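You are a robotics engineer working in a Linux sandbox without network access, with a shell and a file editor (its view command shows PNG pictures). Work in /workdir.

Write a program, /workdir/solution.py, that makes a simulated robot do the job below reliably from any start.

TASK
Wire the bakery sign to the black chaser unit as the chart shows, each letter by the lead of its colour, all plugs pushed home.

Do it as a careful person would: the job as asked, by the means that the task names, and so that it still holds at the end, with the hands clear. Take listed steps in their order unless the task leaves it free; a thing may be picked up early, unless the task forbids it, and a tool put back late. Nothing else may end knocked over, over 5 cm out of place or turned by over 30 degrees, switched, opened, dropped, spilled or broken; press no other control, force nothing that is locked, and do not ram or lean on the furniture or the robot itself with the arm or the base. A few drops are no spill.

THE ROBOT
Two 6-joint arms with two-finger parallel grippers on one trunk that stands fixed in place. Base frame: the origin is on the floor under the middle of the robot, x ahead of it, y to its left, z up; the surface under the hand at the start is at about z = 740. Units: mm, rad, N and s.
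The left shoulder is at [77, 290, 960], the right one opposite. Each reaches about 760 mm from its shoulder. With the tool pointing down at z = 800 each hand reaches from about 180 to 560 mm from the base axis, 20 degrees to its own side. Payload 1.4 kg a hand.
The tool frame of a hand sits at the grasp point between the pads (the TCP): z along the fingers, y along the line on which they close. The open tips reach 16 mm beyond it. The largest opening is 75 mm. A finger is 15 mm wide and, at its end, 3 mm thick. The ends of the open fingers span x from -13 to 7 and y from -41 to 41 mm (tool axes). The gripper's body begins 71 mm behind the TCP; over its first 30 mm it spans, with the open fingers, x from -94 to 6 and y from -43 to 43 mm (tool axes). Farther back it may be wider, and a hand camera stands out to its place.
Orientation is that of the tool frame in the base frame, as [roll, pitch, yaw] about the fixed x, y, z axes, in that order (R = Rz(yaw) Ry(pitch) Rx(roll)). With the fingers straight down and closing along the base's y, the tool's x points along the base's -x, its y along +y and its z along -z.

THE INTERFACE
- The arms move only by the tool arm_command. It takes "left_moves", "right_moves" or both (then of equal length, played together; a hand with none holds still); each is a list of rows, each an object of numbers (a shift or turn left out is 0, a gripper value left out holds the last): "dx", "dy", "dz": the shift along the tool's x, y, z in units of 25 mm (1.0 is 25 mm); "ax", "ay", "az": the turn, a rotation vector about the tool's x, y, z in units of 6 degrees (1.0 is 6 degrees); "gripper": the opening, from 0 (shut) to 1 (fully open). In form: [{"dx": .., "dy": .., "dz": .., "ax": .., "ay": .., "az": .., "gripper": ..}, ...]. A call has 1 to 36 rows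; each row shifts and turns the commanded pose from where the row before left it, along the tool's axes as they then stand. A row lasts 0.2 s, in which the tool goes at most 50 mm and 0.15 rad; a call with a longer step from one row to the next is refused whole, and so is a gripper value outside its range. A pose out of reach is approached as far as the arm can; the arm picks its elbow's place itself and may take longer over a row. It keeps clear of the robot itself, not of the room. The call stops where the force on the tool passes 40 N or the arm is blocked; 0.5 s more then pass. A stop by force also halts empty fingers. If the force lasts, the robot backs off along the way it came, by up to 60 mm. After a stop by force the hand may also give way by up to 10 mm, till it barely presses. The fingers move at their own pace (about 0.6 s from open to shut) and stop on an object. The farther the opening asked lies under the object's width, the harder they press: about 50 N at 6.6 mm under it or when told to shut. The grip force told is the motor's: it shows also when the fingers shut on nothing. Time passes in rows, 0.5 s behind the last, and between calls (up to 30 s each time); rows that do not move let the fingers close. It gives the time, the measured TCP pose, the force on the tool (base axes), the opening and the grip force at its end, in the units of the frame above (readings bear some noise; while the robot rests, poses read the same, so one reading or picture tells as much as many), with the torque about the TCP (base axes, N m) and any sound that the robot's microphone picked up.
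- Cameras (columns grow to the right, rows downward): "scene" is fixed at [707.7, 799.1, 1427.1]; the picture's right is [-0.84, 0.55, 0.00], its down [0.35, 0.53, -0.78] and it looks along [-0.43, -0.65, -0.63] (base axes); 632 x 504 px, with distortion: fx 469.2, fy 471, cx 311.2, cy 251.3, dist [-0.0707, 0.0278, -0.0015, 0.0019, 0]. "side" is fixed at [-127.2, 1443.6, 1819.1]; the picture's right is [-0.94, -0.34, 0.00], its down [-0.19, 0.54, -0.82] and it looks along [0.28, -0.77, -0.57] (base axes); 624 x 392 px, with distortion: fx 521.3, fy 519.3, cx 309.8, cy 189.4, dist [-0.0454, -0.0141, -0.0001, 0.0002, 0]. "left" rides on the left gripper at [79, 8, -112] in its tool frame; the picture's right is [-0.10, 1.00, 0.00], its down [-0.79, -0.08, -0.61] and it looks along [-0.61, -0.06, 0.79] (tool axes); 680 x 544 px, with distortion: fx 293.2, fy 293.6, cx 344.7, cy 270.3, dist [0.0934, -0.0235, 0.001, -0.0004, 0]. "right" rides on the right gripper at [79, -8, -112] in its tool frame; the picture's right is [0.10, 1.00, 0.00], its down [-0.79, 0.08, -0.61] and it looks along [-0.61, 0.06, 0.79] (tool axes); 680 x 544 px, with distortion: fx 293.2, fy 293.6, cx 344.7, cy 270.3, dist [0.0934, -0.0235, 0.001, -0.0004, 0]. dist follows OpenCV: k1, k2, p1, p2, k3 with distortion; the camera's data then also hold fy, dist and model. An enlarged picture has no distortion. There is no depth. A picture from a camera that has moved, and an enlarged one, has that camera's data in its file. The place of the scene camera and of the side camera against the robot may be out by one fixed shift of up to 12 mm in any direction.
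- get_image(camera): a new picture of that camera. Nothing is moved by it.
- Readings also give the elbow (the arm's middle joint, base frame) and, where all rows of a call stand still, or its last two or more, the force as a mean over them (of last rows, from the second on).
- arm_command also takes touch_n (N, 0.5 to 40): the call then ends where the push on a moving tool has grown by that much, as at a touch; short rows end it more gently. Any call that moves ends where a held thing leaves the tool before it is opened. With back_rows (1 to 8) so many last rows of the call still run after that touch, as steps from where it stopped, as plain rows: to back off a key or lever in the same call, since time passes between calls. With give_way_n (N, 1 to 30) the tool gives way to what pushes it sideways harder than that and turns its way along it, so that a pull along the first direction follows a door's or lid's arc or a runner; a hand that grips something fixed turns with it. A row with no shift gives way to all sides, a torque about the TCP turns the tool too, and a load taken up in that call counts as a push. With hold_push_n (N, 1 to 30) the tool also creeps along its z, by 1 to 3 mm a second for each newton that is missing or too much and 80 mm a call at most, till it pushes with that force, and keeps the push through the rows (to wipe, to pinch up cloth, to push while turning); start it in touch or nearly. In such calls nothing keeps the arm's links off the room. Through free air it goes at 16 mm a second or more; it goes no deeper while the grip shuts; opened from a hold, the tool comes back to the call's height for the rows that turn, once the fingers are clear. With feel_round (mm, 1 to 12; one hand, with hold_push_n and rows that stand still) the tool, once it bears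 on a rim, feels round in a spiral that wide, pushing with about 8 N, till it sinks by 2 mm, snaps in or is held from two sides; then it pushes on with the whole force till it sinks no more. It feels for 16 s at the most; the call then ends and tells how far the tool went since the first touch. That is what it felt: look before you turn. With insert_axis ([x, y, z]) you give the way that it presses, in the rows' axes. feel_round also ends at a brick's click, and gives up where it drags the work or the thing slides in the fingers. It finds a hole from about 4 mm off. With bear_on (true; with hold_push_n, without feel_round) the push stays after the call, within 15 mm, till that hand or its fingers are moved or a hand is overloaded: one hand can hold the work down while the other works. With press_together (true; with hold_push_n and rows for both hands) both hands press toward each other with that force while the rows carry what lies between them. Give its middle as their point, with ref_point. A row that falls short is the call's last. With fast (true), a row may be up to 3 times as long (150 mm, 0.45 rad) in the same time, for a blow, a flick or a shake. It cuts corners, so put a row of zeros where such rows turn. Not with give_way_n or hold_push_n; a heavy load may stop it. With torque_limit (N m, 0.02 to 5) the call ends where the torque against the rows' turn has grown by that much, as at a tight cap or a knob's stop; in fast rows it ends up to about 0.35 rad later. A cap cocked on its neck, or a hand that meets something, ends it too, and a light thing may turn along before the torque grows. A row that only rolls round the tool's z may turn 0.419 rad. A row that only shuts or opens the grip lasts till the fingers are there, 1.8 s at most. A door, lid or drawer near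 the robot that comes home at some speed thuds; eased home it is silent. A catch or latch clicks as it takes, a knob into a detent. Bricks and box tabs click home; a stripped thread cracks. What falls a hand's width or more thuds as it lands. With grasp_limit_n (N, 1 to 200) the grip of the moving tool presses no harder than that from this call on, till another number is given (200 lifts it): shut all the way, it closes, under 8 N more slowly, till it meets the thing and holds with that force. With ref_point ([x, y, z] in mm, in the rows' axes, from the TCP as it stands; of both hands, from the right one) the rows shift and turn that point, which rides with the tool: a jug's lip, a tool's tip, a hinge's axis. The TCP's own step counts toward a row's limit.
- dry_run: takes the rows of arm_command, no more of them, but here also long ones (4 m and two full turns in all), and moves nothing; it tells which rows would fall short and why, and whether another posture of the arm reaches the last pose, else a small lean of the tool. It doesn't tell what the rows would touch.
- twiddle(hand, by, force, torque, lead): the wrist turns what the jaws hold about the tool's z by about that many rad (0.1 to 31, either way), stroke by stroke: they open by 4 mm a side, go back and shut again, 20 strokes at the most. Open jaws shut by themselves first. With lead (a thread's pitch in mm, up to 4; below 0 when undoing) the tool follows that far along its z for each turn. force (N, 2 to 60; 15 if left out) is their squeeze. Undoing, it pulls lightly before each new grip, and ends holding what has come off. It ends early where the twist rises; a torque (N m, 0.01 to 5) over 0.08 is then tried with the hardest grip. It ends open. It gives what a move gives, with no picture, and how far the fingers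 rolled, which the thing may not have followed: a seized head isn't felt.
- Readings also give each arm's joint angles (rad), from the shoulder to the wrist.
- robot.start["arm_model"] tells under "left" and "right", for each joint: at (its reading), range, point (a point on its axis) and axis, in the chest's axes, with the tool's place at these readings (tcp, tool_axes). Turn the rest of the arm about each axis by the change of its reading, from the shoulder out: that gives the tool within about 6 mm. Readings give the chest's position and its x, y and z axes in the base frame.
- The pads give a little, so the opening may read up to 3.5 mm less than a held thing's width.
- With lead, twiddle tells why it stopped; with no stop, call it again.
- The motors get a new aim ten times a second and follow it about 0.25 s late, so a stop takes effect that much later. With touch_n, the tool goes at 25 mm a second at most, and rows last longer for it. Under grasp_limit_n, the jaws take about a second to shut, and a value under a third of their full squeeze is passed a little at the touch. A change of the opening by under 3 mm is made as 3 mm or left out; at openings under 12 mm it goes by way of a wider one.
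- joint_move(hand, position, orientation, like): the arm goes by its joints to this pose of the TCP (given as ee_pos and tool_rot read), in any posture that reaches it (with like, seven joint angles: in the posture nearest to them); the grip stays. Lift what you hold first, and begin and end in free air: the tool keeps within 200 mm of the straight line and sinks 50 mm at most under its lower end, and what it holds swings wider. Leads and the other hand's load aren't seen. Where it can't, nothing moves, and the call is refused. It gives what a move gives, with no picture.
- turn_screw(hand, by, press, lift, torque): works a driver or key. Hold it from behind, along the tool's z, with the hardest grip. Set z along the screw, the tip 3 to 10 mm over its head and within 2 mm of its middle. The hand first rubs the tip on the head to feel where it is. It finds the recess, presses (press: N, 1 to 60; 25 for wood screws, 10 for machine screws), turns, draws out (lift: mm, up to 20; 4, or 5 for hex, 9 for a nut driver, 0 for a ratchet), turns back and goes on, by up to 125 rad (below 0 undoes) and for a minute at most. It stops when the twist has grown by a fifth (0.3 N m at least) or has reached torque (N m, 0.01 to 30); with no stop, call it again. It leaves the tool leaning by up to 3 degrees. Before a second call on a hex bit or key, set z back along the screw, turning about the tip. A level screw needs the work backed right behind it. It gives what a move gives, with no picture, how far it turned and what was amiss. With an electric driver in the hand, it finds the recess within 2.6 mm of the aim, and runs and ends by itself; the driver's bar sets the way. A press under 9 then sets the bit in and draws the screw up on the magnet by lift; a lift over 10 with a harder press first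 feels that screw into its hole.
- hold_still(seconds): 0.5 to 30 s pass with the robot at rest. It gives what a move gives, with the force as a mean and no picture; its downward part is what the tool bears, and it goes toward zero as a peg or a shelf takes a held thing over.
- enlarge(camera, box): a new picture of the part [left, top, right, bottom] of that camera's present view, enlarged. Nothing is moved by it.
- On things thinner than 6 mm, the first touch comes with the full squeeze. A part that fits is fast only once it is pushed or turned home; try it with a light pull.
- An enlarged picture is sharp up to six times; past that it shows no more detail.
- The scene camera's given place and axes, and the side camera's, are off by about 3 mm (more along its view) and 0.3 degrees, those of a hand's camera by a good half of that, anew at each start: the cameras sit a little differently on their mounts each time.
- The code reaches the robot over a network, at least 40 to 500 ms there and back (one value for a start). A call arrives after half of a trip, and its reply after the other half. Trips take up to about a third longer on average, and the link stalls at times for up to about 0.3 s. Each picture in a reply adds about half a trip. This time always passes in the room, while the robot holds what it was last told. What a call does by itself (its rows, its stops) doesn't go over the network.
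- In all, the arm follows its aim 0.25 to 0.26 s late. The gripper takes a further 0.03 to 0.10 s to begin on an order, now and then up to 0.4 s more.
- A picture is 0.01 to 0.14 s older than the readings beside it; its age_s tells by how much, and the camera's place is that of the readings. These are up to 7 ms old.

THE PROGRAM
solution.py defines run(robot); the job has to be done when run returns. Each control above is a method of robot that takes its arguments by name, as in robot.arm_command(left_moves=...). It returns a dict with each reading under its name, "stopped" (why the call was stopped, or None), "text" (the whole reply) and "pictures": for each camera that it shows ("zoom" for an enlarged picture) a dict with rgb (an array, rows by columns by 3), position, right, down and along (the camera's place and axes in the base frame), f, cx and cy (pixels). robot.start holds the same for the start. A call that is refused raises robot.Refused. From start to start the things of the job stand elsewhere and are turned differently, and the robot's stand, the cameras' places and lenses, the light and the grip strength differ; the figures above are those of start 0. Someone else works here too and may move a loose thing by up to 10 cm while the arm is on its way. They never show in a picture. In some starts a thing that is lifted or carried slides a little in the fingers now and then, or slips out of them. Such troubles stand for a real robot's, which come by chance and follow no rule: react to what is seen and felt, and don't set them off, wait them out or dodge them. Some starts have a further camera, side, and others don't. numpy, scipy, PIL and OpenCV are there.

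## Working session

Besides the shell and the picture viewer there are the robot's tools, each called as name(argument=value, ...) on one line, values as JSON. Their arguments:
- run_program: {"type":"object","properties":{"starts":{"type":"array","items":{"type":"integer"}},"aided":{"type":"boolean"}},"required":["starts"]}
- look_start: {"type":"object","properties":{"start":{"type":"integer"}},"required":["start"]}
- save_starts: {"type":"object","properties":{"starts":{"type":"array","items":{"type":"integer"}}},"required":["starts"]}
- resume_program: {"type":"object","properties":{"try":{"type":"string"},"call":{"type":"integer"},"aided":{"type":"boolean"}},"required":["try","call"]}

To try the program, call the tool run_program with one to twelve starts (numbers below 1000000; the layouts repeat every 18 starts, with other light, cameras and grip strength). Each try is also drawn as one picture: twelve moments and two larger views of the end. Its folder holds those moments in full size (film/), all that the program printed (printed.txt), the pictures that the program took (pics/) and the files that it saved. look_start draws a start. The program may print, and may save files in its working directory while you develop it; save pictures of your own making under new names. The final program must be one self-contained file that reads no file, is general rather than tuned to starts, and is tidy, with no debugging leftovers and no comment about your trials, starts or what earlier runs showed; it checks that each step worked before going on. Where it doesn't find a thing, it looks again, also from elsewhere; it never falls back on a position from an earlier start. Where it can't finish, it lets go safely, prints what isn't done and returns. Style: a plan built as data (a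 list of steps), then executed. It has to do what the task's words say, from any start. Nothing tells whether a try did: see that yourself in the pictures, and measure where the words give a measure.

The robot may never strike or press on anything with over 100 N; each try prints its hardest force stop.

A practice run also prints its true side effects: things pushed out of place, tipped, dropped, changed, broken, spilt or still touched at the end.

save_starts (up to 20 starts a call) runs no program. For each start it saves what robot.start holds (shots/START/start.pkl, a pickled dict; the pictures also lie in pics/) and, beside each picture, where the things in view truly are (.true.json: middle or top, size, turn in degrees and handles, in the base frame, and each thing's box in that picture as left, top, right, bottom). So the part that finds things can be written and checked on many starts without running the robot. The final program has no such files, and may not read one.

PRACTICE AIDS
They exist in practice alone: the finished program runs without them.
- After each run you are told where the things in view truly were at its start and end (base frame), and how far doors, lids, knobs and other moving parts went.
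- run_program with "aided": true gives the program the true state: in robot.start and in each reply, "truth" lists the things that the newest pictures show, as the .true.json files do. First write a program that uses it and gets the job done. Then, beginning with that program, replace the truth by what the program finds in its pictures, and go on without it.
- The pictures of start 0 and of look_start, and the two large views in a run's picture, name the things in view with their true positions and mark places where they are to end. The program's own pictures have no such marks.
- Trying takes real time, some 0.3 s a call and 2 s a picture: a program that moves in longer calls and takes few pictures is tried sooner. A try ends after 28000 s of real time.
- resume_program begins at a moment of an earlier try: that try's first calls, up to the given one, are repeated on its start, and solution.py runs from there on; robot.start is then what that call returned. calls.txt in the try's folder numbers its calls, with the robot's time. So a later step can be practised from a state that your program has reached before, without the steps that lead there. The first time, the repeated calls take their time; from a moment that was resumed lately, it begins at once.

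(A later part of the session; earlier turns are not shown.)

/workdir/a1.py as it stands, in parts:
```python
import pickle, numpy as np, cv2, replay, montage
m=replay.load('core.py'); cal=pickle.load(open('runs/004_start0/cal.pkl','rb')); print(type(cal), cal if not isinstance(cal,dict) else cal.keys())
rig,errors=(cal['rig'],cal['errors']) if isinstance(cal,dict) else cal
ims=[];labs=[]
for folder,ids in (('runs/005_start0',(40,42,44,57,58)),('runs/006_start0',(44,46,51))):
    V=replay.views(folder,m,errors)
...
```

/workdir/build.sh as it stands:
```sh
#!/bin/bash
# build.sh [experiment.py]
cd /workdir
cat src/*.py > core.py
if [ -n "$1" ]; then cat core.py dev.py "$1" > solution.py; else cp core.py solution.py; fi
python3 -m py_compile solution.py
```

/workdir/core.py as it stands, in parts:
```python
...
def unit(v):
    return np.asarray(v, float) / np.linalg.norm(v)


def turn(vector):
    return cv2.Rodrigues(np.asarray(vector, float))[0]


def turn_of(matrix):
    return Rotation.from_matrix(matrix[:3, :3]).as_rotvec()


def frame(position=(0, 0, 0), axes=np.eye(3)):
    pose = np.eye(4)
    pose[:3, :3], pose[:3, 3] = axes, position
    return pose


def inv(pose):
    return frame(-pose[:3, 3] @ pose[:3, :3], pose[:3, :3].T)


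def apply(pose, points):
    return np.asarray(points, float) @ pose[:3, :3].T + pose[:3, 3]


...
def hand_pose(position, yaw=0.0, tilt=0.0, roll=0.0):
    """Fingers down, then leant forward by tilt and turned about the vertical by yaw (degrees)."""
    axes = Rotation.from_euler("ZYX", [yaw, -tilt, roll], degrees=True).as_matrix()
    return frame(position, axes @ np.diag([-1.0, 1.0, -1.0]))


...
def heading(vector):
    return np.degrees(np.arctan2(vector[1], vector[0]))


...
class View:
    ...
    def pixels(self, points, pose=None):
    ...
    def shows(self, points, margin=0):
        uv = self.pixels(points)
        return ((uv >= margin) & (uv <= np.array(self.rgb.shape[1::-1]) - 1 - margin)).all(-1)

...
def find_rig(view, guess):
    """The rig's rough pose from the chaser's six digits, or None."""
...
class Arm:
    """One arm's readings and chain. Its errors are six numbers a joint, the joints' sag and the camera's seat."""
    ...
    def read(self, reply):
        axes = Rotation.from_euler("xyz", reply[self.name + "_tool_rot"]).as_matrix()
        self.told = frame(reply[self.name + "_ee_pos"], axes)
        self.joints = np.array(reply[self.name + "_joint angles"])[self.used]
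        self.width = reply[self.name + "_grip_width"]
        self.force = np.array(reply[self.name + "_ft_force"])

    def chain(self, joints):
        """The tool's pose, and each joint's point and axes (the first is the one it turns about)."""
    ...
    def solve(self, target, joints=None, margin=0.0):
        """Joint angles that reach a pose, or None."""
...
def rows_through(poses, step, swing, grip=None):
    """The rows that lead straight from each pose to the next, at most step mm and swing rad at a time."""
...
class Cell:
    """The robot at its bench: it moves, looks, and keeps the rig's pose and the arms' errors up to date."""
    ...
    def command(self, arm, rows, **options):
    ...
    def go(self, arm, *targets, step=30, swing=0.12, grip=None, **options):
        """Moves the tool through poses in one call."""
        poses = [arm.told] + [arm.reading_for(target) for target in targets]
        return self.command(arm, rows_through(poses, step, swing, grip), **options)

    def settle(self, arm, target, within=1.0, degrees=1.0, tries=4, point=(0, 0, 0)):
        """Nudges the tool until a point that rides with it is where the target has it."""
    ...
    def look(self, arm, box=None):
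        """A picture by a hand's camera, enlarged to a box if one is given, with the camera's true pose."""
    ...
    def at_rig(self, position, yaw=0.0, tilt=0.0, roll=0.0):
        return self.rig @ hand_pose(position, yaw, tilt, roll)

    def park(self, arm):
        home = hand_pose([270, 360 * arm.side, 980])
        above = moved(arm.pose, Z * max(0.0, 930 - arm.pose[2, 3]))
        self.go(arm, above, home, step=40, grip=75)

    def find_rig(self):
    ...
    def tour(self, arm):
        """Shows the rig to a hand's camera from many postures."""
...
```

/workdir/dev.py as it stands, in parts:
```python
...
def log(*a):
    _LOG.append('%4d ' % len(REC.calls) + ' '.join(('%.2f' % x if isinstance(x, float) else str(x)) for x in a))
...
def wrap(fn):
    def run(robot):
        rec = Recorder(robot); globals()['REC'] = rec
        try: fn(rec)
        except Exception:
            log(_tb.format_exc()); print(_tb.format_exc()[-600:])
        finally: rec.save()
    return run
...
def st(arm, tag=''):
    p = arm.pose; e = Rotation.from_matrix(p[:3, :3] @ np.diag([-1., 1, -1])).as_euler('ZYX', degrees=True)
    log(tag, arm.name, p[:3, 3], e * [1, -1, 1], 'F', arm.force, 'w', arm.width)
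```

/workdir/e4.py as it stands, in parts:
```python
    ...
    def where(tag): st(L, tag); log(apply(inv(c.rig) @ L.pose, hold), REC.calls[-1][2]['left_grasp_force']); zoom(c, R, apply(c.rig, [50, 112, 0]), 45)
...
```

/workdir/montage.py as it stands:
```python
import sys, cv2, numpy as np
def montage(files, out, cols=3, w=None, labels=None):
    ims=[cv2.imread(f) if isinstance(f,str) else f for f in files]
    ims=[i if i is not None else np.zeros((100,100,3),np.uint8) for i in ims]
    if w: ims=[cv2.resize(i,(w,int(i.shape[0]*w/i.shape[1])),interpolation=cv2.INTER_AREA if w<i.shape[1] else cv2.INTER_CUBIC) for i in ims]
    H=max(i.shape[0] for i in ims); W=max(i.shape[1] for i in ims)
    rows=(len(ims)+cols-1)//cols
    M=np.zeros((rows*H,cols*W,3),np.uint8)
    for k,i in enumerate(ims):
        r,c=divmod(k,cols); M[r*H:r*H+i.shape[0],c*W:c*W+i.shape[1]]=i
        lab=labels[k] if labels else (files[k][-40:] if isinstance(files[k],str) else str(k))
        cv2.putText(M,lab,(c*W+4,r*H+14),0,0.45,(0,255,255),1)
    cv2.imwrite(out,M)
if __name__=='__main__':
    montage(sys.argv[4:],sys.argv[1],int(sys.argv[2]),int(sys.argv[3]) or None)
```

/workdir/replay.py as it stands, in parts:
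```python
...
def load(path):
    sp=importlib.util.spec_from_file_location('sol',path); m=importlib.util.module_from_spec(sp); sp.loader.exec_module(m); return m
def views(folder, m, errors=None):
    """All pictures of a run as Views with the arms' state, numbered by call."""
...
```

```bash
cd /workdir && tail -n 12 runs/008_start0/log.txt; P=runs/008_start0/pics; python3 montage.py v/m.png 4 420 $(ls $P/*.png | tail -8)
```

```text
  57  right [337.    6.6 871.3] [84.6 51.7  7.9] F [-4.5 -2.8  1.3] w 74.90
  63 before wall left [334.3 158.2 782. ] [ 1.4 45.4 -0.2] F [ 1.3 -0.4 -2.2] w 12.60
  63 [ 73.4 112.1   1.1] 5.10
  65 pivot left [326.3 156.9 792.4] [ 2.  44.4 -0.5] F [ 4.1 -0.5 -3.3] w 12.60
  65 [ 65.3 111.   11.3] 5.20
  67 pivot left [324.3 155.  800.5] [ 1.9 28.3 -1.6] F [-2.5  1.1 -0.7] w 13.00
  67 [ 61.4 108.9  16.9] 3.60
  69 pivot left [326.9 154.8 804.1] [ 1.4 13.6 -2.2] F [-3.6  1.4 -0.4] w 13.00
  69 [ 61.8 108.4  18.9] 3.70
  71 hard left [326.8 154.2 804.3] [ 1.4 13.6 -2.2] F [-2.4  0.3  0.1] w 11.90
  71 [ 61.7 107.9  19.1] 50.10
  73 free left [322.5 160.8 848.6] [ 0.4 22.2  0.2] F [ 4.3 -1.6  0. ] w 11.90
```

View /workdir/v/m.png

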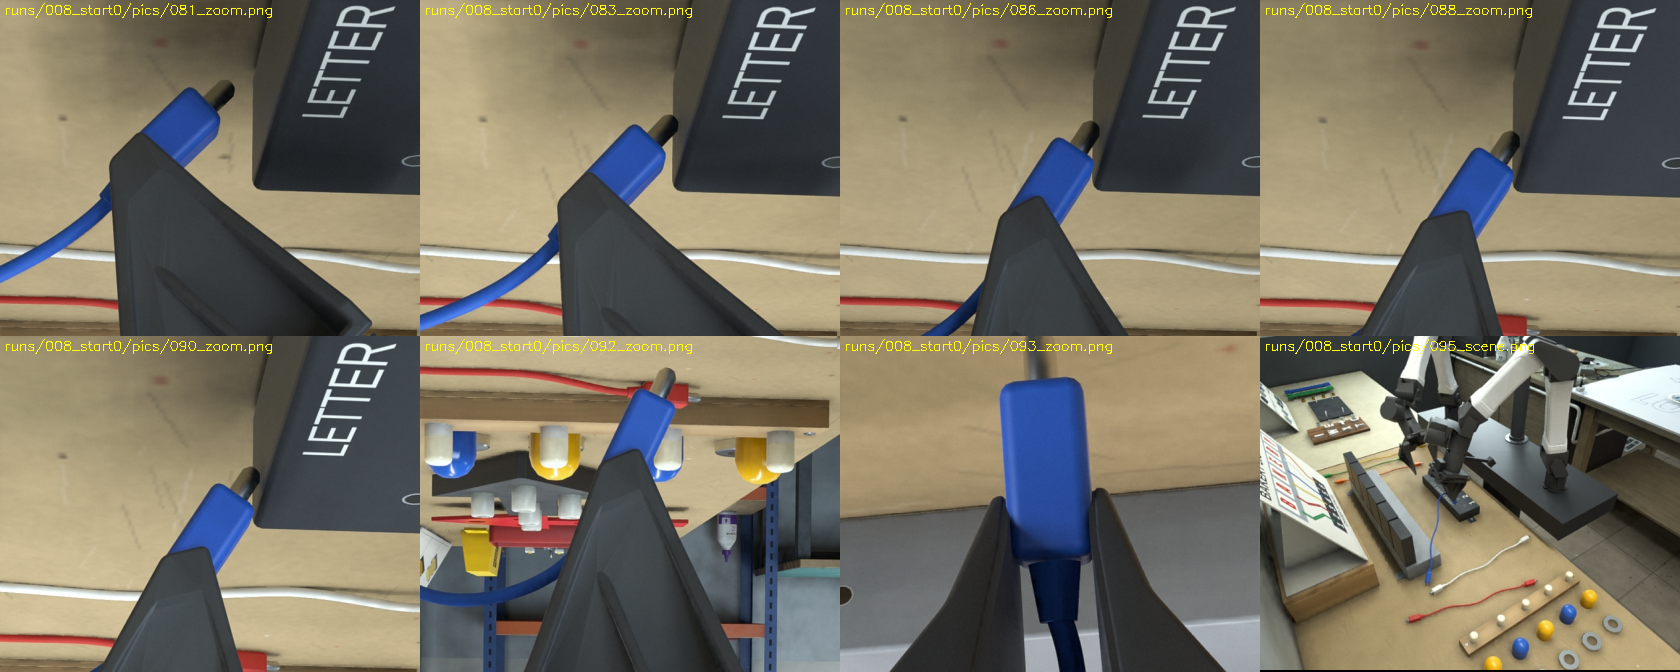

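```bash
cd /workdir && cat > a2.py <<'EOF'
import pickle, numpy as np, cv2, replay, sys
from scipy.spatial.transform import Rotation as Ro
np.set_printoptions(precision=3,suppress=True,linewidth=200)
m=replay.load('core.py')
def series(folder):
    d=pickle.load(open(folder+'/rec.pkl','rb')); arms={n:m.Arm(n,d['start']) for n in m.SIDE}
    cmd={n:a.told.copy() for n,a in arms.items()}; out=[]; ok={n:True for n in arms}
    for i,(n,k,r) in enumerate(d['calls']):
        if n!='arm_command': continue
        for name,a in arms.items():
            q0=a.joints.copy(); a.read(r)
            rows=k.get(name+'_moves')
            if not rows: continue
            for row in rows:
                cmd[name]=cmd[name]@m.frame(25*np.array([row.get(x,0) for x in('dx','dy','dz')]),m.turn(np.radians(6)*np.array([row.get(x,0) for x in('ax','ay','az')])))
            if r['stopped'] or 'out of reach' in r['text']: ok[name]=False
            if not ok[name]: continue
            tool,P,B=a.chain(a.joints); J=np.vstack([np.cross(B[:,0],a.told[:3,3]-P).T/1000,B[:,0].T])
            e=np.r_[(cmd[name][:3,3]-a.told[:3,3])/1000,m.turn_of(cmd[name]@m.inv(a.told))]
            dq=np.linalg.solve(J,e); tau=J.T@np.r_[r[name+'_ft_force'],r[name+'_moment']]
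            out.append((i+1,name,dq,tau,a.joints-q0,e))
    return out
if __name__=='__main__':
    S=series(sys.argv[1])
    for s in S: print(s[0],s[1][0],np.degrees(s[2]).round(2),s[3].round(2),np.sign(s[4].round(2)).astype(int),(s[5][:3]*1000).round(1))
    D=np.array([s[2] for s in S]);T=np.array([s[3] for s in S])
    for j in range(6):
        A=np.c_[D[:,j],np.ones(len(D))]; c=np.linalg.lstsq(A,T[:,j],rcond=None)[0]; print(j,c,np.std(A@c-T[:,j]))
EOF
python3 a2.py runs/008_start0
```

```text
1 l [-0.29 -0.38  0.39  0.26 -0.5  -0.38] [ 0.29 -0.06 -0.42 -0.42 -0.2   0.12] [-1 -1  1  1  0 -1] [-2.8 -0.7 -0. ]
2 r [ 0.05 -0.17 -0.95  0.91 -0.2   0.01] [-0.05  0.31  0.62  0.09 -0.    0.11] [-1 -1  1  1  1 -1] [0.4 0.7 4.7]
3 l [ 0.52  0.22  0.39 -0.08  0.04  0.52] [ 0.11  1.46  3.18  2.18  0.31 -0.43] [ 1  1 -1  1 -1  1] [-3.1 -1.7 -2.9]
5 l [ 0.22 -0.33  0.02  0.12  0.53  0.08] [-0.22 -0.49 -2.28 -1.62  0.    0.2 ] [ 1 -1  1 -1  1  1] [-0.1  0.6  1.4]
7 l [-0.14  0.67  0.16 -0.35  0.24 -0.03] [-0.41 -0.95 -0.43  0.23  0.24 -0.18] [ 1  1  1 -1  1  1] [ 1.1  1.2 -4.4]
9 l [-0.32 -0.59  0.36 -0.32 -0.4  -0.18] [ 0.52  0.   -0.24 -0.16 -0.24  0.15] [-1 -1  1 -1 -1 -1] [0.7 0.7 2. ]
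11 l [-0.45  0.52 -0.56  0.47 -0.26  0.32] [ 0.26  1.03  2.88  1.78 -0.02 -0.35] [-1  1 -1  1  1  1] [ 1.7  0.7 -0.2]
13 l [-0.07 -0.5   0.53  0.52 -0.2  -0.07] [ 0.09 -0.5  -1.29 -0.69 -0.22  0.18] [-1 -1  1 -1 -1 -1] [-4.4  0.6 -0.6]
15 l [-0.11 -0.52  0.71 -0.5  -0.48 -0.65] [-0.06 -0.52 -1.8  -1.07  0.01 -0.02] [ 1 -1  1 -1 -1 -1] [-1.2 -0.2 -1. ]
17 l [-0.27  0.32 -0.22 -0.04  0.52 -0.37] [ 0.9   0.97  2.35  1.22 -0.51  0.31] [-1  1 -1  1 -1 -1] [ 1.3  2.9 -0.6]
19 l [-0.19 -0.34 -1.26  0.91  0.35  0.59] [ 0.55  0.7   1.43  0.44 -0.47  0.06] [-1 -1 -1  1  1  1] [1.2 1.6 6.8]
21 l [-0.04  0.22 -0.52  0.5   0.59  0.79] [ 0.2   0.29  1.21  0.69 -0.15  0.  ] [-1  1 -1  1  1  1] [-0.3  1.2  1.5]
22 r [ 0.13  0.51 -0.36 -0.05  0.32  0.28] [-0.38 -0.13 -0.44 -0.24  0.1  -0.04] [ 1  1 -1 -1  1  1] [ 1.1  1.6 -1.4]
24 r [ 0.52  0.37  0.01 -0.87  0.37  0.72] [-0.6   0.83  2.27  1.74  0.11 -0.37] [ 1  1 -1 -1  1  1] [-1.   4.8 -2.1]
26 r [-0.26 -0.78  0.54 -0.65 -0.11 -0.13] [ 0.5  -0.55 -1.69 -0.99 -0.22  0.16] [-1 -1  1 -1 -1 -1] [ 1.7 -0.6  3.6]
28 r [-0.18  0.69 -0.73  0.31 -0.36  0.21] [ 0.22  1.12  2.09  1.18 -0.06 -0.22] [-1  1 -1  1  1  1] [ 1.4  1.5 -1. ]
30 r [-0.26 -0.14 -0.03 -0.17 -0.48 -0.34] [-0.07 -0.38 -1.55 -1.03 -0.04  0.18] [-1 -1  1 -1 -1 -1] [0.9 0.3 1.3]
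32 r [ 0.42 -0.31  0.18 -0.12  0.1  -0.03] [ 0.17 -0.42 -1.41 -0.81 -0.16  0.06] [ 1 -1  1 -1  1 -1] [-1.2  1.4  0.7]
34 r [-0.23  0.53 -0.7   0.41 -0.45 -0.13] [ 0.6   0.67  2.09  1.26 -0.3   0.29] [-1  1 -1  1 -1 -1] [1.7 0.7 0.9]
36 r [-0.15  0.   -0.93  0.37 -0.03  0.37] [ 0.23  0.48  1.19  0.43 -0.22  0.03] [-1 -1 -1  1  1  1] [2.5 0.3 4. ]
38 r [-0.29  0.74 -0.64  0.02  0.43  0.5 ] [ 0.36  0.5   0.92  0.17 -0.36  0.08] [-1  1 -1  1  1  1] [ 2.2 -2.6 -0.1]
39 l [0.43 0.25 0.39 0.26 0.52 0.6 ] [-0.1  -0.16  0.5   0.6   0.03 -0.1 ] [ 1  1  1 -1  1  1] [-4.5 -0.9 -2.2]
40 l [ 0.35  0.69  0.35 -0.44  0.27  0.3 ] [-0.25 -0.36 -0.06  0.21  0.19 -0.13] [ 1  1  1 -1  0  1] [-3.1 -1.  -4.2]
41 l [ 0.36  0.64  0.13 -0.3   0.09  0.09] [-0.38 -0.73 -1.33 -0.62  0.23 -0.06] [ 0  1  0 -1  0  0] [-1.9 -1.5 -3.4]
42 l [ 0.31  0.57 -0.11  0.03  0.17 -0.12] [-0.36 -0.07  0.95  0.86  0.22 -0.11] [0 0 0 0 0 0] [-1.3 -0.9 -2.3]
43 l [ 0.26  0.51 -0.33  0.31  0.14 -0.34] [-0.21 -0.02  0.08  0.11  0.15  0.02] [0 0 0 0 0 0] [-0.7 -0.6 -1.4]
57 r [-0.46  1.62 -1.29 -0.34 -0.55 -0.5 ] [ 0.49  0.1   1.53  1.07 -0.28  0.29] [ 1  1  1 -1 -1 -1] [ 6.8  2.2 -2.9]
0 [-47.181   0.085] 0.2696492643236278
1 [15.671  0.065] 0.599662453446285
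2 [-82.961   0.145] 1.2993582464904663
3 [15.478  0.233] 0.9469355165942192
4 [ 4.042 -0.072] 0.21605175299177862
5 [-16.213   0.031] 0.1636947612645245
```

```bash
cd /workdir && cat > e5.py <<'EOF'
RESUME = ('004_start0', 38)
def jac(a, q, point):
    tool, P, B = a.chain(q); p = apply(tool, point)
    return np.vstack([np.cross(B[:, 0], p - P).T / 1000, B[:, 0].T])
def main(robot):
    c = Cell(robot)
    for a in c.arms.values(): c.park(a)
    first = c.find_rig()
    for a in [first] + [a for a in c.arms.values() if a is not first]:
        c.tour(a); c.park(a)
    L, R = c.arms['left'], c.arms['right']
    np.set_printoptions(precision=2)
    K = np.array([80, 80, 80, 10, 10, 10.])
    for name, above, at, push in (('sign', c.at_rig([110, -170, 70], 0, 40), c.at_rig([152, -170, 2], 0, 40), X), ('side', c.at_rig([30, -190, 90], 0, 5), c.at_rig([20, -140, 0], 0, 5), Y), ('top', c.at_rig([15, -110, 90], 0, 25), c.at_rig([15, -110, 20], 0, 25), -Z)):
        c.go(R, above, at, grip=0, step=20); c.settle(R, at); st(R, name)
        q0 = R.joints.copy(); J = jac(R, q0, [-3, 0, 16]); last = R.chain(q0)[0]; F0 = np.r_[R.force, REC.calls[-1][2]['right_moment']]
        for f in (1, 2, 4, 7, 10, 14, 18, 10, 4, 0, -1.5):
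            q = q0 + J.T @ np.r_[push * f, 0, 0, 0] / K
            T = R.chain(q)[0]; r = c.command(R, rows_through([last, T], 8, 0.05)); last = T
            F = np.r_[R.force, r['right_moment']] - F0
            log(f, 'p', apply(inv(c.rig) @ R.pose, [-3, 0, 16]), 'dq', np.degrees(q - R.joints), 'moved', np.degrees(R.joints - q0), 'F', F[:3], 'tau', -jac(R, R.joints, [0, 0, 0]).T @ F)
            if f == 18: c.look(R)
            if r['stopped']: break
        c.go(R, above, step=20)
run = wrap(main)
EOF
./build.sh e5.py
```

```text
(no output)
```

resume_program(try="004_start0", call=38)

```text
start 0: the program ran to its end; ended at 103 s after 50 calls; force stops 0; side effects: none; picture: runs/009_start0/film.png
truly, at the start (base frame, mm): green jumper lead middle [465.0, -312.0, 743.0]; green barrel plug middle [313.0, -290.0, 746.0], turned -98.0 degrees; green barrel plug middle [616.0, -333.0, 746.0], turned -98.0 degrees; red jumper lead middle [444.0, 435.0, 743.0]; red barrel plug middle [296.0, 472.0, 746.0], turned -104.0 degrees; red barrel plug middle [593.0, 399.0, 746.0], turned -104.0 degrees; yellow jumper lead middle [346.0, -350.0, 743.0]; yellow barrel plug middle [193.0, -341.0, 746.0], turned -93.0 degrees; yellow barrel plug middle [499.0, -359.0, 746.0], turned -93.0 degrees; blue jumper lead middle [483.0, 293.0, 743.0]; blue barrel plug middle [330.0, 286.0, 746.0], turned -87.0 degrees; blue barrel plug middle [636.0, 302.0, 746.0], turned -87.0 degrees; white jumper lead middle [355.0, 350.0, 743.0]; white barrel plug middle [202.0, 345.0, 746.0], turned -88.0 degrees; white barrel plug middle [508.0, 356.0, 746.0], turned -88.0 degrees; orange jumper lead middle [431.0, -240.0, 743.0]
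truly, at the end (base frame, mm): green jumper lead middle [465.0, -312.0, 743.0]; green barrel plug middle [313.0, -290.0, 746.0], turned -98.0 degrees; green barrel plug middle [616.0, -333.0, 746.0], turned -98.0 degrees; red jumper lead middle [444.0, 435.0, 743.0]; red barrel plug middle [296.0, 472.0, 746.0], turned -104.0 degrees; red barrel plug middle [593.0, 399.0, 746.0], turned -104.0 degrees; yellow jumper lead middle [346.0, -350.0, 743.0]; yellow barrel plug middle [499.0, -359.0, 746.0], turned -93.0 degrees; blue jumper lead middle [483.0, 293.0, 743.0]; blue barrel plug middle [330.0, 286.0, 746.0], turned -87.0 degrees; blue barrel plug middle [636.0, 302.0, 746.0], turned -87.0 degrees; white jumper lead middle [355.0, 350.0, 743.0]; white barrel plug middle [202.0, 345.0, 746.0], turned -88.0 degrees; white barrel plug middle [508.0, 356.0, 746.0], turned -88.0 degrees; orange jumper lead middle [431.0, -240.0, 743.0]; orange barrel plug middle [280.0, -213.0, 746.0], turned -100.0 degrees
```

```bash
cd /workdir && cat runs/009_start0/log.txt | sed 's/  */ /g'
```

```text
 43 sign right [ 423.69 -123.36 774.42] [ 1.06 39.68 -0.02] F [-1.9 -2.4 0.1] w 0.00
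 44 1 p [ 164.88 -170.3 -8.59] dq [-0.12 -0.12 0.37 -1.1 0.08 -0.11] moved [ 0. 0. -0.63 0. 0.29 0.11] F [ 0.1 1. -1.9] tau [-0.3 -0.56 -0.18 -0. 0.22 -0.15]
 45 2 p [ 170.19 -168.73 -5.34] dq [-0.24 -0.24 0.22 -0.88 -0.07 -0.11] moved [ 0. 0. -0.74 -1.32 0.8 0.11] F [ 1. 1.6 -0.6] tau [-0.4 -0. 0.46 0.22 0.23 -0.11]
 46 4 p [ 172.66 -170.35 -4.32] dq [-0.2 -0.36 -0.3 -2.8 0.66 0.01] moved [-0.29 -0.11 -0.74 -1.6 0.8 0. ] F [-1.7 1.3 -2.1] tau [-0.66 -0.86 -0.78 -0.29 0.28 -0.19]
 47 7 p [ 173.2 -170.61 -3.62] dq [-0.56 -0.71 -1.03 -6.1 1.64 0.02] moved [-0.29 -0.11 -0.8 -1.6 0.92 0. ] F [-1.6 2.1 -1.1] tau [-1. -0.55 -0.49 -0.25 0.46 -0.17]
 48 10 p [ 173.84 -170.78 -3.18] dq [-0.81 -1.07 -1.81 -9.28 2.62 0.09] moved [-0.4 -0.11 -0.8 -1.72 1.03 -0.06] F [-2.7 2.8 -3.3] tau [-1.45 -1.63 -1.43 -0.73 0.67 -0.15]
 49 14 p [ 174.88 -171.05 -2.64] dq [ -1.18 -1.54 -2.74 -13.57 4.03 0.1 ] moved [-0.52 -0.11 -0.92 -1.83 1.09 -0.06] F [-10.3 0.5 -4.5] tau [-1.85 -3.26 -4.71 -2.29 0.73 -0.07]
 50 [stopped: stopped in row 4 (right hand): the arm was blocked (hand on something outside); the commanded pose is now the measured one]
 50 18 p [ 163.7 -172.4 -9.89] dq [ -1.89 -2.13 -3.9 -20.6 6.58 0.11] moved [-0.29 0. -0.8 0.8 0. -0.06] F [ 1.7 2.9 -0.9] tau [-0.77 0.1 0.89 0.45 0.42 -0.17]
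 57 side right [296.12 -93.89 776.03] [0.96 5.12 0.09] F [-2.4 -1.2 -0.1] w 0.00
 58 1 p [ 26.82 -135.09 -14.89] dq [ 0.18 -0.09 -0.13 -0.33 -0.15 0.12] moved [ 0. 0. -0.06 -0.57 -0.69 0.11] F [ 0. -0.3 -0.2] tau [ 0.02 -0.11 -0.13 -0.06 -0.03 0.06]
 59 2 p [ 27.76 -130.71 -14.34] dq [ 0.24 -0.17 -0.2 -0.61 -0.29 0.24] moved [ 0.11 0. -0.17 -1.2 -1.38 0.23] F [ 1.2 -1.1 0.2] tau [ 0.45 0.17 0.21 0.12 -0.15 0.1 ]
 60 4 p [ 27.86 -130.15 -14.16] dq [ 0.49 -0.35 -0.58 -2.42 -1.84 0.83] moved [ 0.23 0. -0.17 -1.2 -1.49 0.11] F [ 2.6 -1.5 0.2] tau [ 0.92 0.22 0.45 0.22 -0.49 0.06]
 61 7 p [ 28.16 -129.2 -14.14] dq [ 1.02 -0.49 -1.03 -5.02 -4.23 1.42] moved [ 0.23 -0.11 -0.29 -1.32 -1.6 0.23] F [ 3.8 -3.4 -2.6] tau [ 1.57 -0.73 -0.19 0.14 -0.87 0.23]
 62 10 p [ 28.28 -128.31 -13.85] dq [ 1.45 -0.87 -1.53 -7.67 -6.62 2.24] moved [ 0.34 0. -0.34 -1.38 -1.72 0.11] F [ -0.7 -11. -1.5] tau [ 2.58 -1.66 -3.16 -1.64 -1.36 0.46]
 63 14 p [ 28.6 -126.94 -14.01] dq [ 2.16 -1.21 -2.28 -11.06 -9.89 3.18] moved [ 0.34 0. -0.34 -1.6 -1.78 0.11] F [ 1. -13.5 0.4] tau [ 3.51 -1.15 -2.93 -1.73 -1.74 0.62]
 64 18 p [ 28.84 -125.7 -13.1 ] dq [ 2.82 -1.45 -3.04 -14.51 -13. 4.23] moved [ 0.4 -0.11 -0.34 -1.78 -2.01 0. ] F [ 1.5 -15.9 -1.3] tau [ 4.24 -2.02 -3.84 -2.14 -2.3 0.74]
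 66 10 p [ 28.28 -128.18 -13.84] dq [ 1.45 -0.87 -1.59 -7.56 -6.62 2.52] moved [ 0.34 0. -0.29 -1.49 -1.72 -0.17] F [ 3.6 -6.5 1.4] tau [ 2.33 0.06 -0.38 -0.45 -1.17 0.33]
 67 4 p [ 27.74 -130.09 -14.08] dq [ 0.37 -0.35 -0.41 -2.53 -2.02 1.11] moved [ 0.34 0. -0.34 -1.09 -1.32 -0.17] F [-1.5 -5.8 -0.5] tau [ 1.13 -0.99 -2.03 -1.13 -0.53 0.23]
 68 0 p [ 27.75 -136.15 -14.35] dq [ 0. -0.11 0.34 0.17 0.4 0.29] moved [ 0. 0.11 -0.34 -0.17 -0.4 -0.29] F [-1.8 0.2 0.3] tau [-0.37 -0.09 -0.43 -0.26 0.28 -0.07]
 69 -1.50 p [ 24.73 -144.14 -14.05] dq [-0.21 0.02 0.63 -0.08 0.33 0.05] moved [-0.06 0.11 -0.34 1.43 0.92 -0.4 ] F [1.7 0.7 0.3] tau [ 0.17 0.4 0.78 0.42 -0.01 -0.04]
 72 [right hand out of reach, approached as far as the arm can: row 1 (row 1: the arm would meet the robot's body; short by 5.0 mm and 0.0 rad)]
 73 [right hand out of reach, approached as far as the arm can: row 1 (row 1: the arm would meet the robot's body; short by 10.0 mm and 0.017 rad)]
 74 [right hand out of reach, approached as far as the arm can: row 1 (row 1: the arm would meet the robot's body; short by 10.0 mm and 0.017 rad)]
 75 [right hand out of reach, approached as far as the arm can: row 1 (row 1: the arm would meet the robot's body; short by 10.0 mm and 0.017 rad)]
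 75 top right [294.05 -62.62 803.63] [ 0.42 25.62 0.94] F [ 0.3 -0.7 2.2] w 0.00
 76 1 p [ 29.21 -108.52 14.37] dq [ 0.11 0.23 0.17 0.32 -0.2 0. ] moved [-0.11 0. 0. 0. 0. 0. ] F [ 0.3 2.1 -0.9] tau [-0.39 -0.02 0.5 0.37 0.21 -0.13]
 77 [right hand out of reach, approached as far as the arm can: row 1 (row 1: the arm would meet the robot's body; short by 5.0 mm and 0.017 rad)]
 77 2 p [ 29.2 -108.51 14.27] dq [ 0.11 0.46 0.35 0.64 -0.4 0. ] moved [-0.11 0. 0. 0. 0. 0. ] F [ 0.3 1.1 -0.7] tau [-0.15 -0.04 0.28 0.24 0.07 -0.09]
 78 [right hand out of reach, approached as far as the arm can: row 1 (row 1: the arm would meet the robot's body; short by 9.0 mm and 0.035 rad)]
 78 4 p [ 29.21 -108.61 14.27] dq [ 0.11 0.92 0.58 1.29 -0.8 0. ] moved [-0.11 0. 0.11 0. 0. 0. ] F [ 0.2 1.3 -0.4] tau [-0.24 0.1 0.41 0.3 0.1 -0.09]
 79 [right hand out of reach, approached as far as the arm can: row 1 (row 1: the arm would meet the robot's body; short by 6.0 mm and 0.017 rad)]
 79 7 p [ 29.11 -108.61 14.18] dq [ 0.11 1.62 1.11 2.25 -1.4 0. ] moved [-0.11 0. 0.11 0. 0. 0. ] F [ 0.2 1.9 -0.8] tau [-0.39 0.01 0.46 0.35 0.18 -0.11]
 80 [right hand out of reach, approached as far as the arm can: row 1 (row 1: the arm would meet the robot's body; short by 6.0 mm and 0.017 rad)]
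 80 10 p [ 29.11 -108.64 14.18] dq [ 0.11 2.31 1.63 3.21 -2. 0. ] moved [-0.11 0. 0.11 0. 0. 0. ] F [-0.7 0.6 -1.1] tau [-0.25 -0.3 -0.21 -0. 0.11 -0.08]
 81 [right hand out of reach, approached as far as the arm can: row 1 (row 1: the arm would meet the robot's body; short by 8.0 mm and 0.035 rad)]
 81 14 p [ 29.11 -108.74 14.18] dq [ 0.11 3.24 2.33 4.5 -2.8 0. ] moved [-0.11 0. 0.11 0. 0. 0. ] F [-0.1 1. 0.5] tau [-0.26 0.27 0.4 0.19 0.08 -0.04]
 82 [right hand out of reach, approached as far as the arm can: row 1 (row 1: the arm would meet the robot's body; short by 7.0 mm and 0.035 rad)]
 82 18 p [ 29.11 -108.74 14.08] dq [ 0.11 4.16 3.03 5.79 -3.6 0. ] moved [-0.11 0. 0.11 0. 0. 0. ] F [ 0.9 0.9 -0.4] tau [ 0.05 0.09 0.44 0.31 -0.09 -0.07]
 84 10 p [ 41.52 -100.79 22.5 ] dq [ 0. 2.89 2.15 5.39 -3.32 0. ] moved [ 0. -0.57 -0.4 -2.18 1.32 0. ] F [ 0.4 0.8 -4.9] tau [-0.05 -1.45 -0.85 -0.06 0.21 -0.11]
 85 4 p [ 56.69 -88.83 39.04] dq [ 0. 3.22 1.5 6.39 -3.32 0.52] moved [ 0. -2.29 -0.8 -5.1 2.52 -0.52] F [ 2.6 3.6 -4.7] tau [-0.26 -1.08 0.37 0.59 0.31 -0.2 ]
 86 0 p [ 66.34 -81.21 50.74] dq [-0.06 3.15 1.49 6.3 -3.21 0.52] moved [ 0.06 -3.15 -1.49 -6.3 3.21 -0.52] F [-1. -0.3 -5.1] tau [-0.12 -1.85 -1.75 -0.59 0.23 -0.05]
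 87 -1.50 p [ 69.39 -79.22 56.16] dq [-0.06 3.55 1.23 6.28 -3.19 0.52] moved [ 0.06 -3.9 -1.49 -6.76 3.5 -0.52] F [-1. 0.8 -4.6] tau [-0.45 -1.69 -1.42 -0.48 0.39 -0.06]
```

```bash
cd /workdir && cat > src/40_plug.py <<'EOF'
# ---------------------------------------------------------------- a plug, and its pose from its outline

# A plug's frame lies amid its body: x toward the pin, y and z across the flats.
BODY = np.array([14.0, 6.5, 6.5])
ROUNDING = 2.0
PIN_END, PIN_RADIUS, PIN_NOSE = 23.5, 2.75, 1.8
RELIEF_END, RELIEF_RADII = -23.0, (4.0, 2.8)
CORNERS = np.array([[i, j, k] for i in (-1, 1) for j in (-1, 1) for k in (-1, 1)], float)


def units(vectors):
    return vectors / np.linalg.norm(vectors, axis=-1, keepdims=True)


def behind_body(points, eye, margin):
    """Whether the line of sight through each point crosses the plug's body (all in the plug's frame)."""
    rays = points - eye
    rays = np.where(np.abs(rays) < 1e-9, 1e-9, rays)
    a, b = (-BODY - margin - eye) / rays, (BODY + margin - eye) / rays
    return np.minimum(a, b).max(-1) < np.maximum(a, b).min(-1)


def outline(eye):
    """Points of a plug's outline as seen from eye, their outward normals, and which of them are the pin's."""
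    corners = CORNERS * (BODY - ROUNDING)
    sight = unit(-eye)
    across = unit(np.cross(sight, np.eye(3)[np.abs(sight).argmin()]))
    drawn = (corners - eye) @ np.array([across, np.cross(sight, across)]).T / ((corners - eye) @ sight)[:, None]
    ring = corners[cv2.convexHull(drawn.astype(np.float32), returnPoints=False).ravel()]
    ahead = np.roll(ring, -1, 0)
    sides = units(np.cross(ahead - ring, ring - eye))
    sides *= np.sign((sides * ring).sum(1))[:, None]
    points, normals = [], []
    for a, b, normal, before in zip(ring, ahead, sides, np.roll(sides, 1, 0)):
        shares = np.linspace(0, 1, int(np.linalg.norm(np.cross(b - a, sight)) / 1.2) + 2)
        for place, out in [(a, unit(normal + before))] + [(a + share * (b - a), normal) for share in shares]:
            place = place + ROUNDING * out
            stem = units(np.cross(X, eye)) @ place
            if abs(out[0]) < 0.3 or abs(stem) > (PIN_RADIUS if place[0] > 0 else RELIEF_RADII[0]) + 0.6:
                points.append(place)
                normals.append(out)
    body = len(points)
    side = unit(np.cross(X, eye))
    for sign in (-1, 1):
        for x in np.arange(RELIEF_END + 1, -BODY[0], 1.2):
            points.append(X * x + sign * side * np.interp(-x, (BODY[0], -RELIEF_END), RELIEF_RADII))
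            normals.append(sign * side)
    relief = len(points)
    for sign in (-1, 1):
        for x in np.arange(BODY[0] + 1, PIN_END - 1.5, 1.0):
            points.append(X * x + sign * side * PIN_RADIUS)
            normals.append(sign * side)
    out = unit(np.cross(side, X * PIN_END - eye))
    out *= np.sign(out[0])
    for swing in (-0.5, -0.25, 0, 0.25, 0.5):
        normal = unit(out + swing * side)
        points.append(X * (PIN_END - PIN_RADIUS + PIN_NOSE * 0.5) + normal * (PIN_RADIUS - PIN_NOSE * 0.5)
                      + (normal - X * normal[0]) * PIN_NOSE * 0.5)
        normals.append(normal)
    points, normals, index = np.array(points), np.array(normals), np.arange(len(points))
    free = (index < body) | ~behind_body(points, eye, 0.0)
    return points[free], normals[free], (index >= relief)[free]


def edge_offsets(view, points, normals, reach):
    """How far along each normal the sharpest edge lies (mm), and how sharp it is."""
    rays = points - view.pose[:3, 3]
    pixel = np.linalg.norm(rays.mean(0)) / view.lens[0, 0]
    steps = np.arange(-reach - 3 * pixel, reach + 3 * pixel, pixel / 2)
    along = units(np.cross(normals, rays))
    lines = 0
    for shift in (-0.3, 0, 0.3):
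        places = (points + shift * along)[:, None] + steps[None, :, None] * normals[:, None]
        lines = lines + cv2.remap(view.rgb, view.pixels(places).astype(np.float32), None, cv2.INTER_LINEAR,
                                  borderMode=cv2.BORDER_REPLICATE).astype(np.float32) / 3
    slope = np.linalg.norm(gaussian_filter1d(lines, 2.4, axis=1, order=1), axis=2)
    slope /= np.sqrt(gaussian_filter1d(lines.mean(2), 4, axis=1) + 20)
    best = (slope * np.exp(-0.5 * (steps / reach) ** 2))[:, 1:-1].argmax(1) + 1
    a, b, c = (slope[np.arange(len(best)), best + k] for k in (-1, 0, 1))
    fraction = np.clip((a - c) / np.minimum(2 * (a - 2 * b + c), -1e-6), -1, 1)
    return steps[best] + fraction * pixel / 2, b * view.shows(points, 4)


def fit_plug(views, guess, spread, hidden=None, reaches=(2.5, 1.5, 1.0, 0.6, 0.4, 0.4), start=None):
    """The plug's pose that fits the edges in some views, and the share of its outline that was found."""
    pose = guess if start is None else start
    for reach in reaches:
        slopes, misses, weights = [], [], []
        for view in views:
            points, normals, _ = outline(apply(inv(pose), view.pose[:3, 3]))
            if hidden is not None:
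                seen = ~hidden(apply(pose, points))
                points, normals = points[seen], normals[seen]
            offsets, sharp = edge_offsets(view, apply(pose, points), normals @ pose[:3, :3].T, reach)
            slopes.append(np.c_[np.cross(points, normals), normals])
            misses.append(offsets)
            weights.append(np.clip((sharp - 0.04) / 0.15, 0, 1))
        slopes, misses, weights = np.vstack(slopes), np.concatenate(misses), np.concatenate(weights)
        gone = np.r_[turn_of(inv(guess) @ pose), apply(inv(guess), pose[:3, 3])]
        change = np.zeros(6)
        for scale in (1.0, 0.5, 0.25, 0.2, 0.2):
            trust = weights / (1 + ((misses - slopes @ change) / (scale * reach)) ** 2) / (0.3 * reach) ** 2
            change = np.linalg.solve(slopes.T @ (slopes * trust[:, None]) + np.diag(spread ** -2.0),
                                     slopes.T @ (trust * misses) - gone / spread ** 2)
        pose = pose @ frame(change[3:], turn(change[:3]))
    return pose, np.mean((weights > 0.2) & (np.abs(misses - slopes @ change) < 0.25))


EOF
sed -i 's/^from scipy.spatial.transform import Rotation/from scipy.ndimage import gaussian_filter1d\nfrom scipy.spatial.transform import Rotation/' src/10_base.py && ./build.sh && cat > a3.py <<'EOF'
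import pickle, numpy as np, cv2, replay, montage
np.set_printoptions(precision=2,suppress=True,linewidth=200)
m=replay.load('core.py'); cal=pickle.load(open('runs/004_start0/cal.pkl','rb')); rig,errors=cal['rig'],cal['errors']
def draw(v,pose,hidden=None):
    im=np.ascontiguousarray(v.rgb[...,::-1]); p,n,pin=m.outline(m.apply(m.inv(pose),v.pose[:3,3]))
    P=m.apply(pose,p); off,sh=m.edge_offsets(v,P,n@pose[:3,:3].T,0.5)
    h=hidden(P) if hidden else np.zeros(len(P),bool)
    for uv,k,hh in zip(v.pixels(P),pin,h): cv2.circle(im,tuple(int(x*8) for x in uv),14,(0,0,255) if hh else (0,255,255),-1,cv2.LINE_AA,3)
    return im,(p,n,pin,off,sh)
def held(x,z,g):
    g=np.radians(g); a=np.array([np.sin(g),0,np.cos(g)]); return m.frame([x,0,z],np.array([a,m.Y,np.cross(a,m.Y)]).T)
if __name__=='__main__':
    ims=[];labs=[]
    V=replay.views('runs/005_start0',m,errors)
    for i in (40,42,44,57,58):
        v=V[i]; g=m.frame([316+(4 if i==57 else 0),290.5,746.5],m.turn(m.Z*np.radians(184)))
        pose,q=m.fit_plug([v],g,np.array([.01,.01,.1,3,3,1.5])); im,d=draw(v,pose); ims.append(im); print(i,pose[:3,3],m.heading(pose[:3,0]),q,np.percentile(d[4],[10,50,90]))
    for f,i,g0 in (('006',55,held(12,10.5,90)),('006',75,held(12,10.5,90)),('007',75,held(12,10.5,90)),('008',75,held(8,22,48))):
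        V=replay.views('runs/%s_start0'%f,m,errors); v=V[i]; T=v.tools['left']
        def hidden(P): q=m.apply(m.inv(T),P); return (q[:,0]<7)&(q[:,2]<17)
        pose,q=m.fit_plug([v],T@g0,np.array([.02,.2,.03,3,1,3]),hidden); im,d=draw(v,pose,hidden); ims.append(im); H=m.inv(T)@pose; print(f,i,H[:3,3],np.degrees(np.arctan2(H[0,0],H[2,0])),np.degrees(H[1,0]),np.degrees(H[1,2]),q)
        if f=='008':
            v2=V[74]; pose2,q=m.fit_plug([v2],pose,np.array([.1,.1,.1,4,4,4]),hidden,reaches=(5,3,2,1,.6,.5)); H=m.inv(T)@pose2; print('side',H[:3,3],np.degrees(np.arctan2(H[0,0],H[2,0])),q); ims.append(draw(v2,pose2,hidden)[0])
    montage.montage(ims,'v/m.png',4,450,[str(i) for i in range(len(ims))])
EOF
python3 a3.py
```

```text
40 [315.13 290.41 745.35] -175.9221032252316 0.6179775280898876 [0.   0.83 1.06]
42 [316.44 288.45 744.5 ] -176.14407773512406 0.7752808988764045 [0.62 1.02 1.2 ]
44 [315.01 291.77 746.46] -175.78909952918022 0.6944444444444444 [0.   1.1  1.23]
57 [320.66 291.28 742.71] -175.75767045541178 0.8837209302325582 [0.22 0.96 1.1 ]
58 [313.78 297.6  743.87] -176.90235503102147 0.8651685393258427 [0.71 1.13 1.55]
006 55 [10.5   0.16 11.59] 90.52616076894881 0.19612499118423427 -0.4028586363511552 0.8
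006 75 [10.27  0.33 11.77] 90.63744807807869 0.15559169410743087 -0.07323669332066617 0.82
007 75 [ 9.63 -0.08 13.11] 85.41071078721401 0.2810814930794583 -0.45840867776268124 0.8392857142857143
008 75 [ 6.2   0.07 20.99] 48.42461697705503 0.09640695986083912 0.16805915365678012 0.8070175438596491
side [ 9.16  6.28 18.88] 47.88658207400933 0.9482758620689655
```

View /workdir/v/m.png

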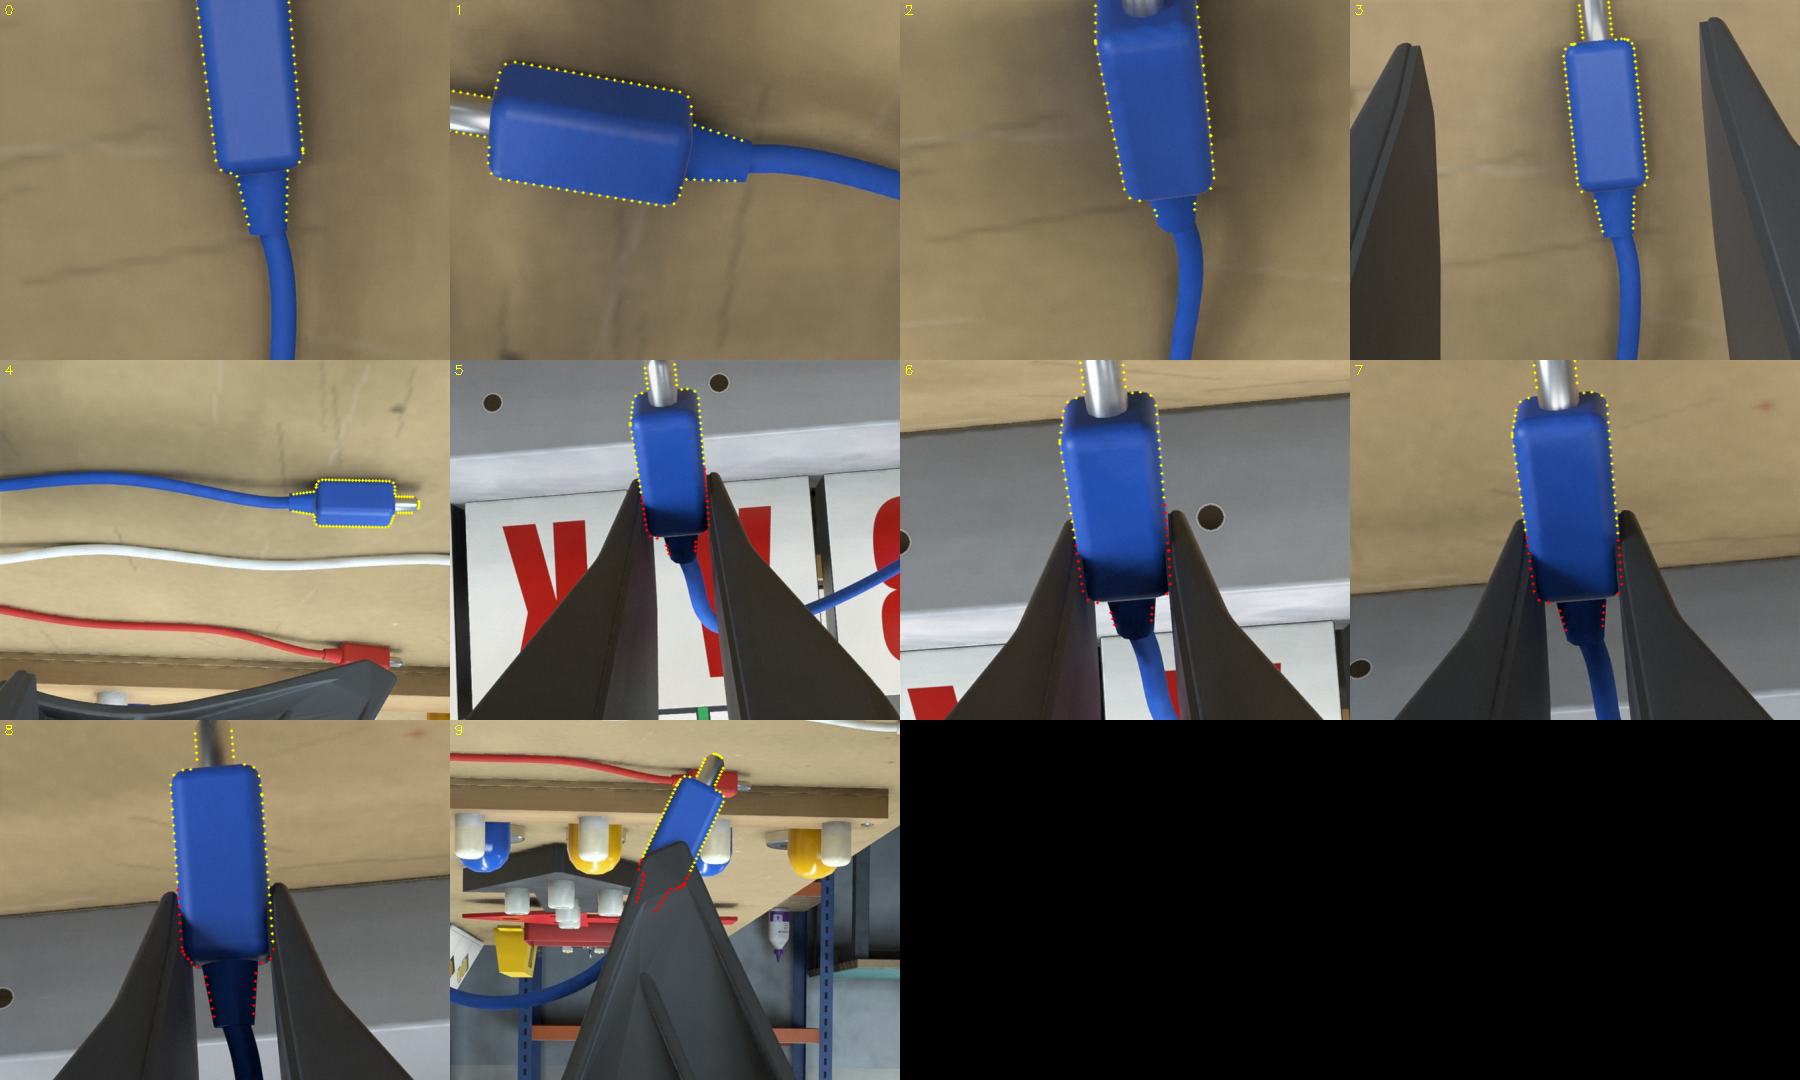

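```bash
cd /workdir && cat > e6.py <<'EOF'
def jac(a, q, point=(0, 0, 0)):
    tool, P, B = a.chain(q); p = apply(tool, point)
    return np.vstack([np.cross(B[:, 0], p - P).T, B[:, 0].T])
def main(robot):
    c = Cell(robot)
    np.set_printoptions(precision=2)
    for a, T in ((c.arms['left'], hand_pose([330, 250, 830], 0, 10)), (c.arms['right'], hand_pose([520, -200, 930], 0, 30))):
        c.go(a, T); q0 = a.joints.copy(); T0 = a.told; last = a.chain(q0)[0]; J = jac(a, q0); s = np.array([1, 1, 1, 1, 1, 1.])
        for d in [-1.5, 0] + [-.25, -.5, -.75, -1, -1.25, -1.5, -1.5, -1.75, -1.25, -1, -.75, -.5, -.25, 0, -1.5, 0]:
            T = a.chain(q0 + np.radians(d) * s)[0]; c.command(a, rows_through([last, T], 5, 0.05)); last = T
            e = np.r_[a.told[:3, 3] - T0[:3, 3], turn_of(a.told @ inv(T0))]
            log(a.name, float(d), np.degrees(np.linalg.solve(J, e)), d - np.degrees(np.linalg.solve(J, e)))
run = wrap(main)
EOF
./build.sh e6.py
```

```text
(no output)
```

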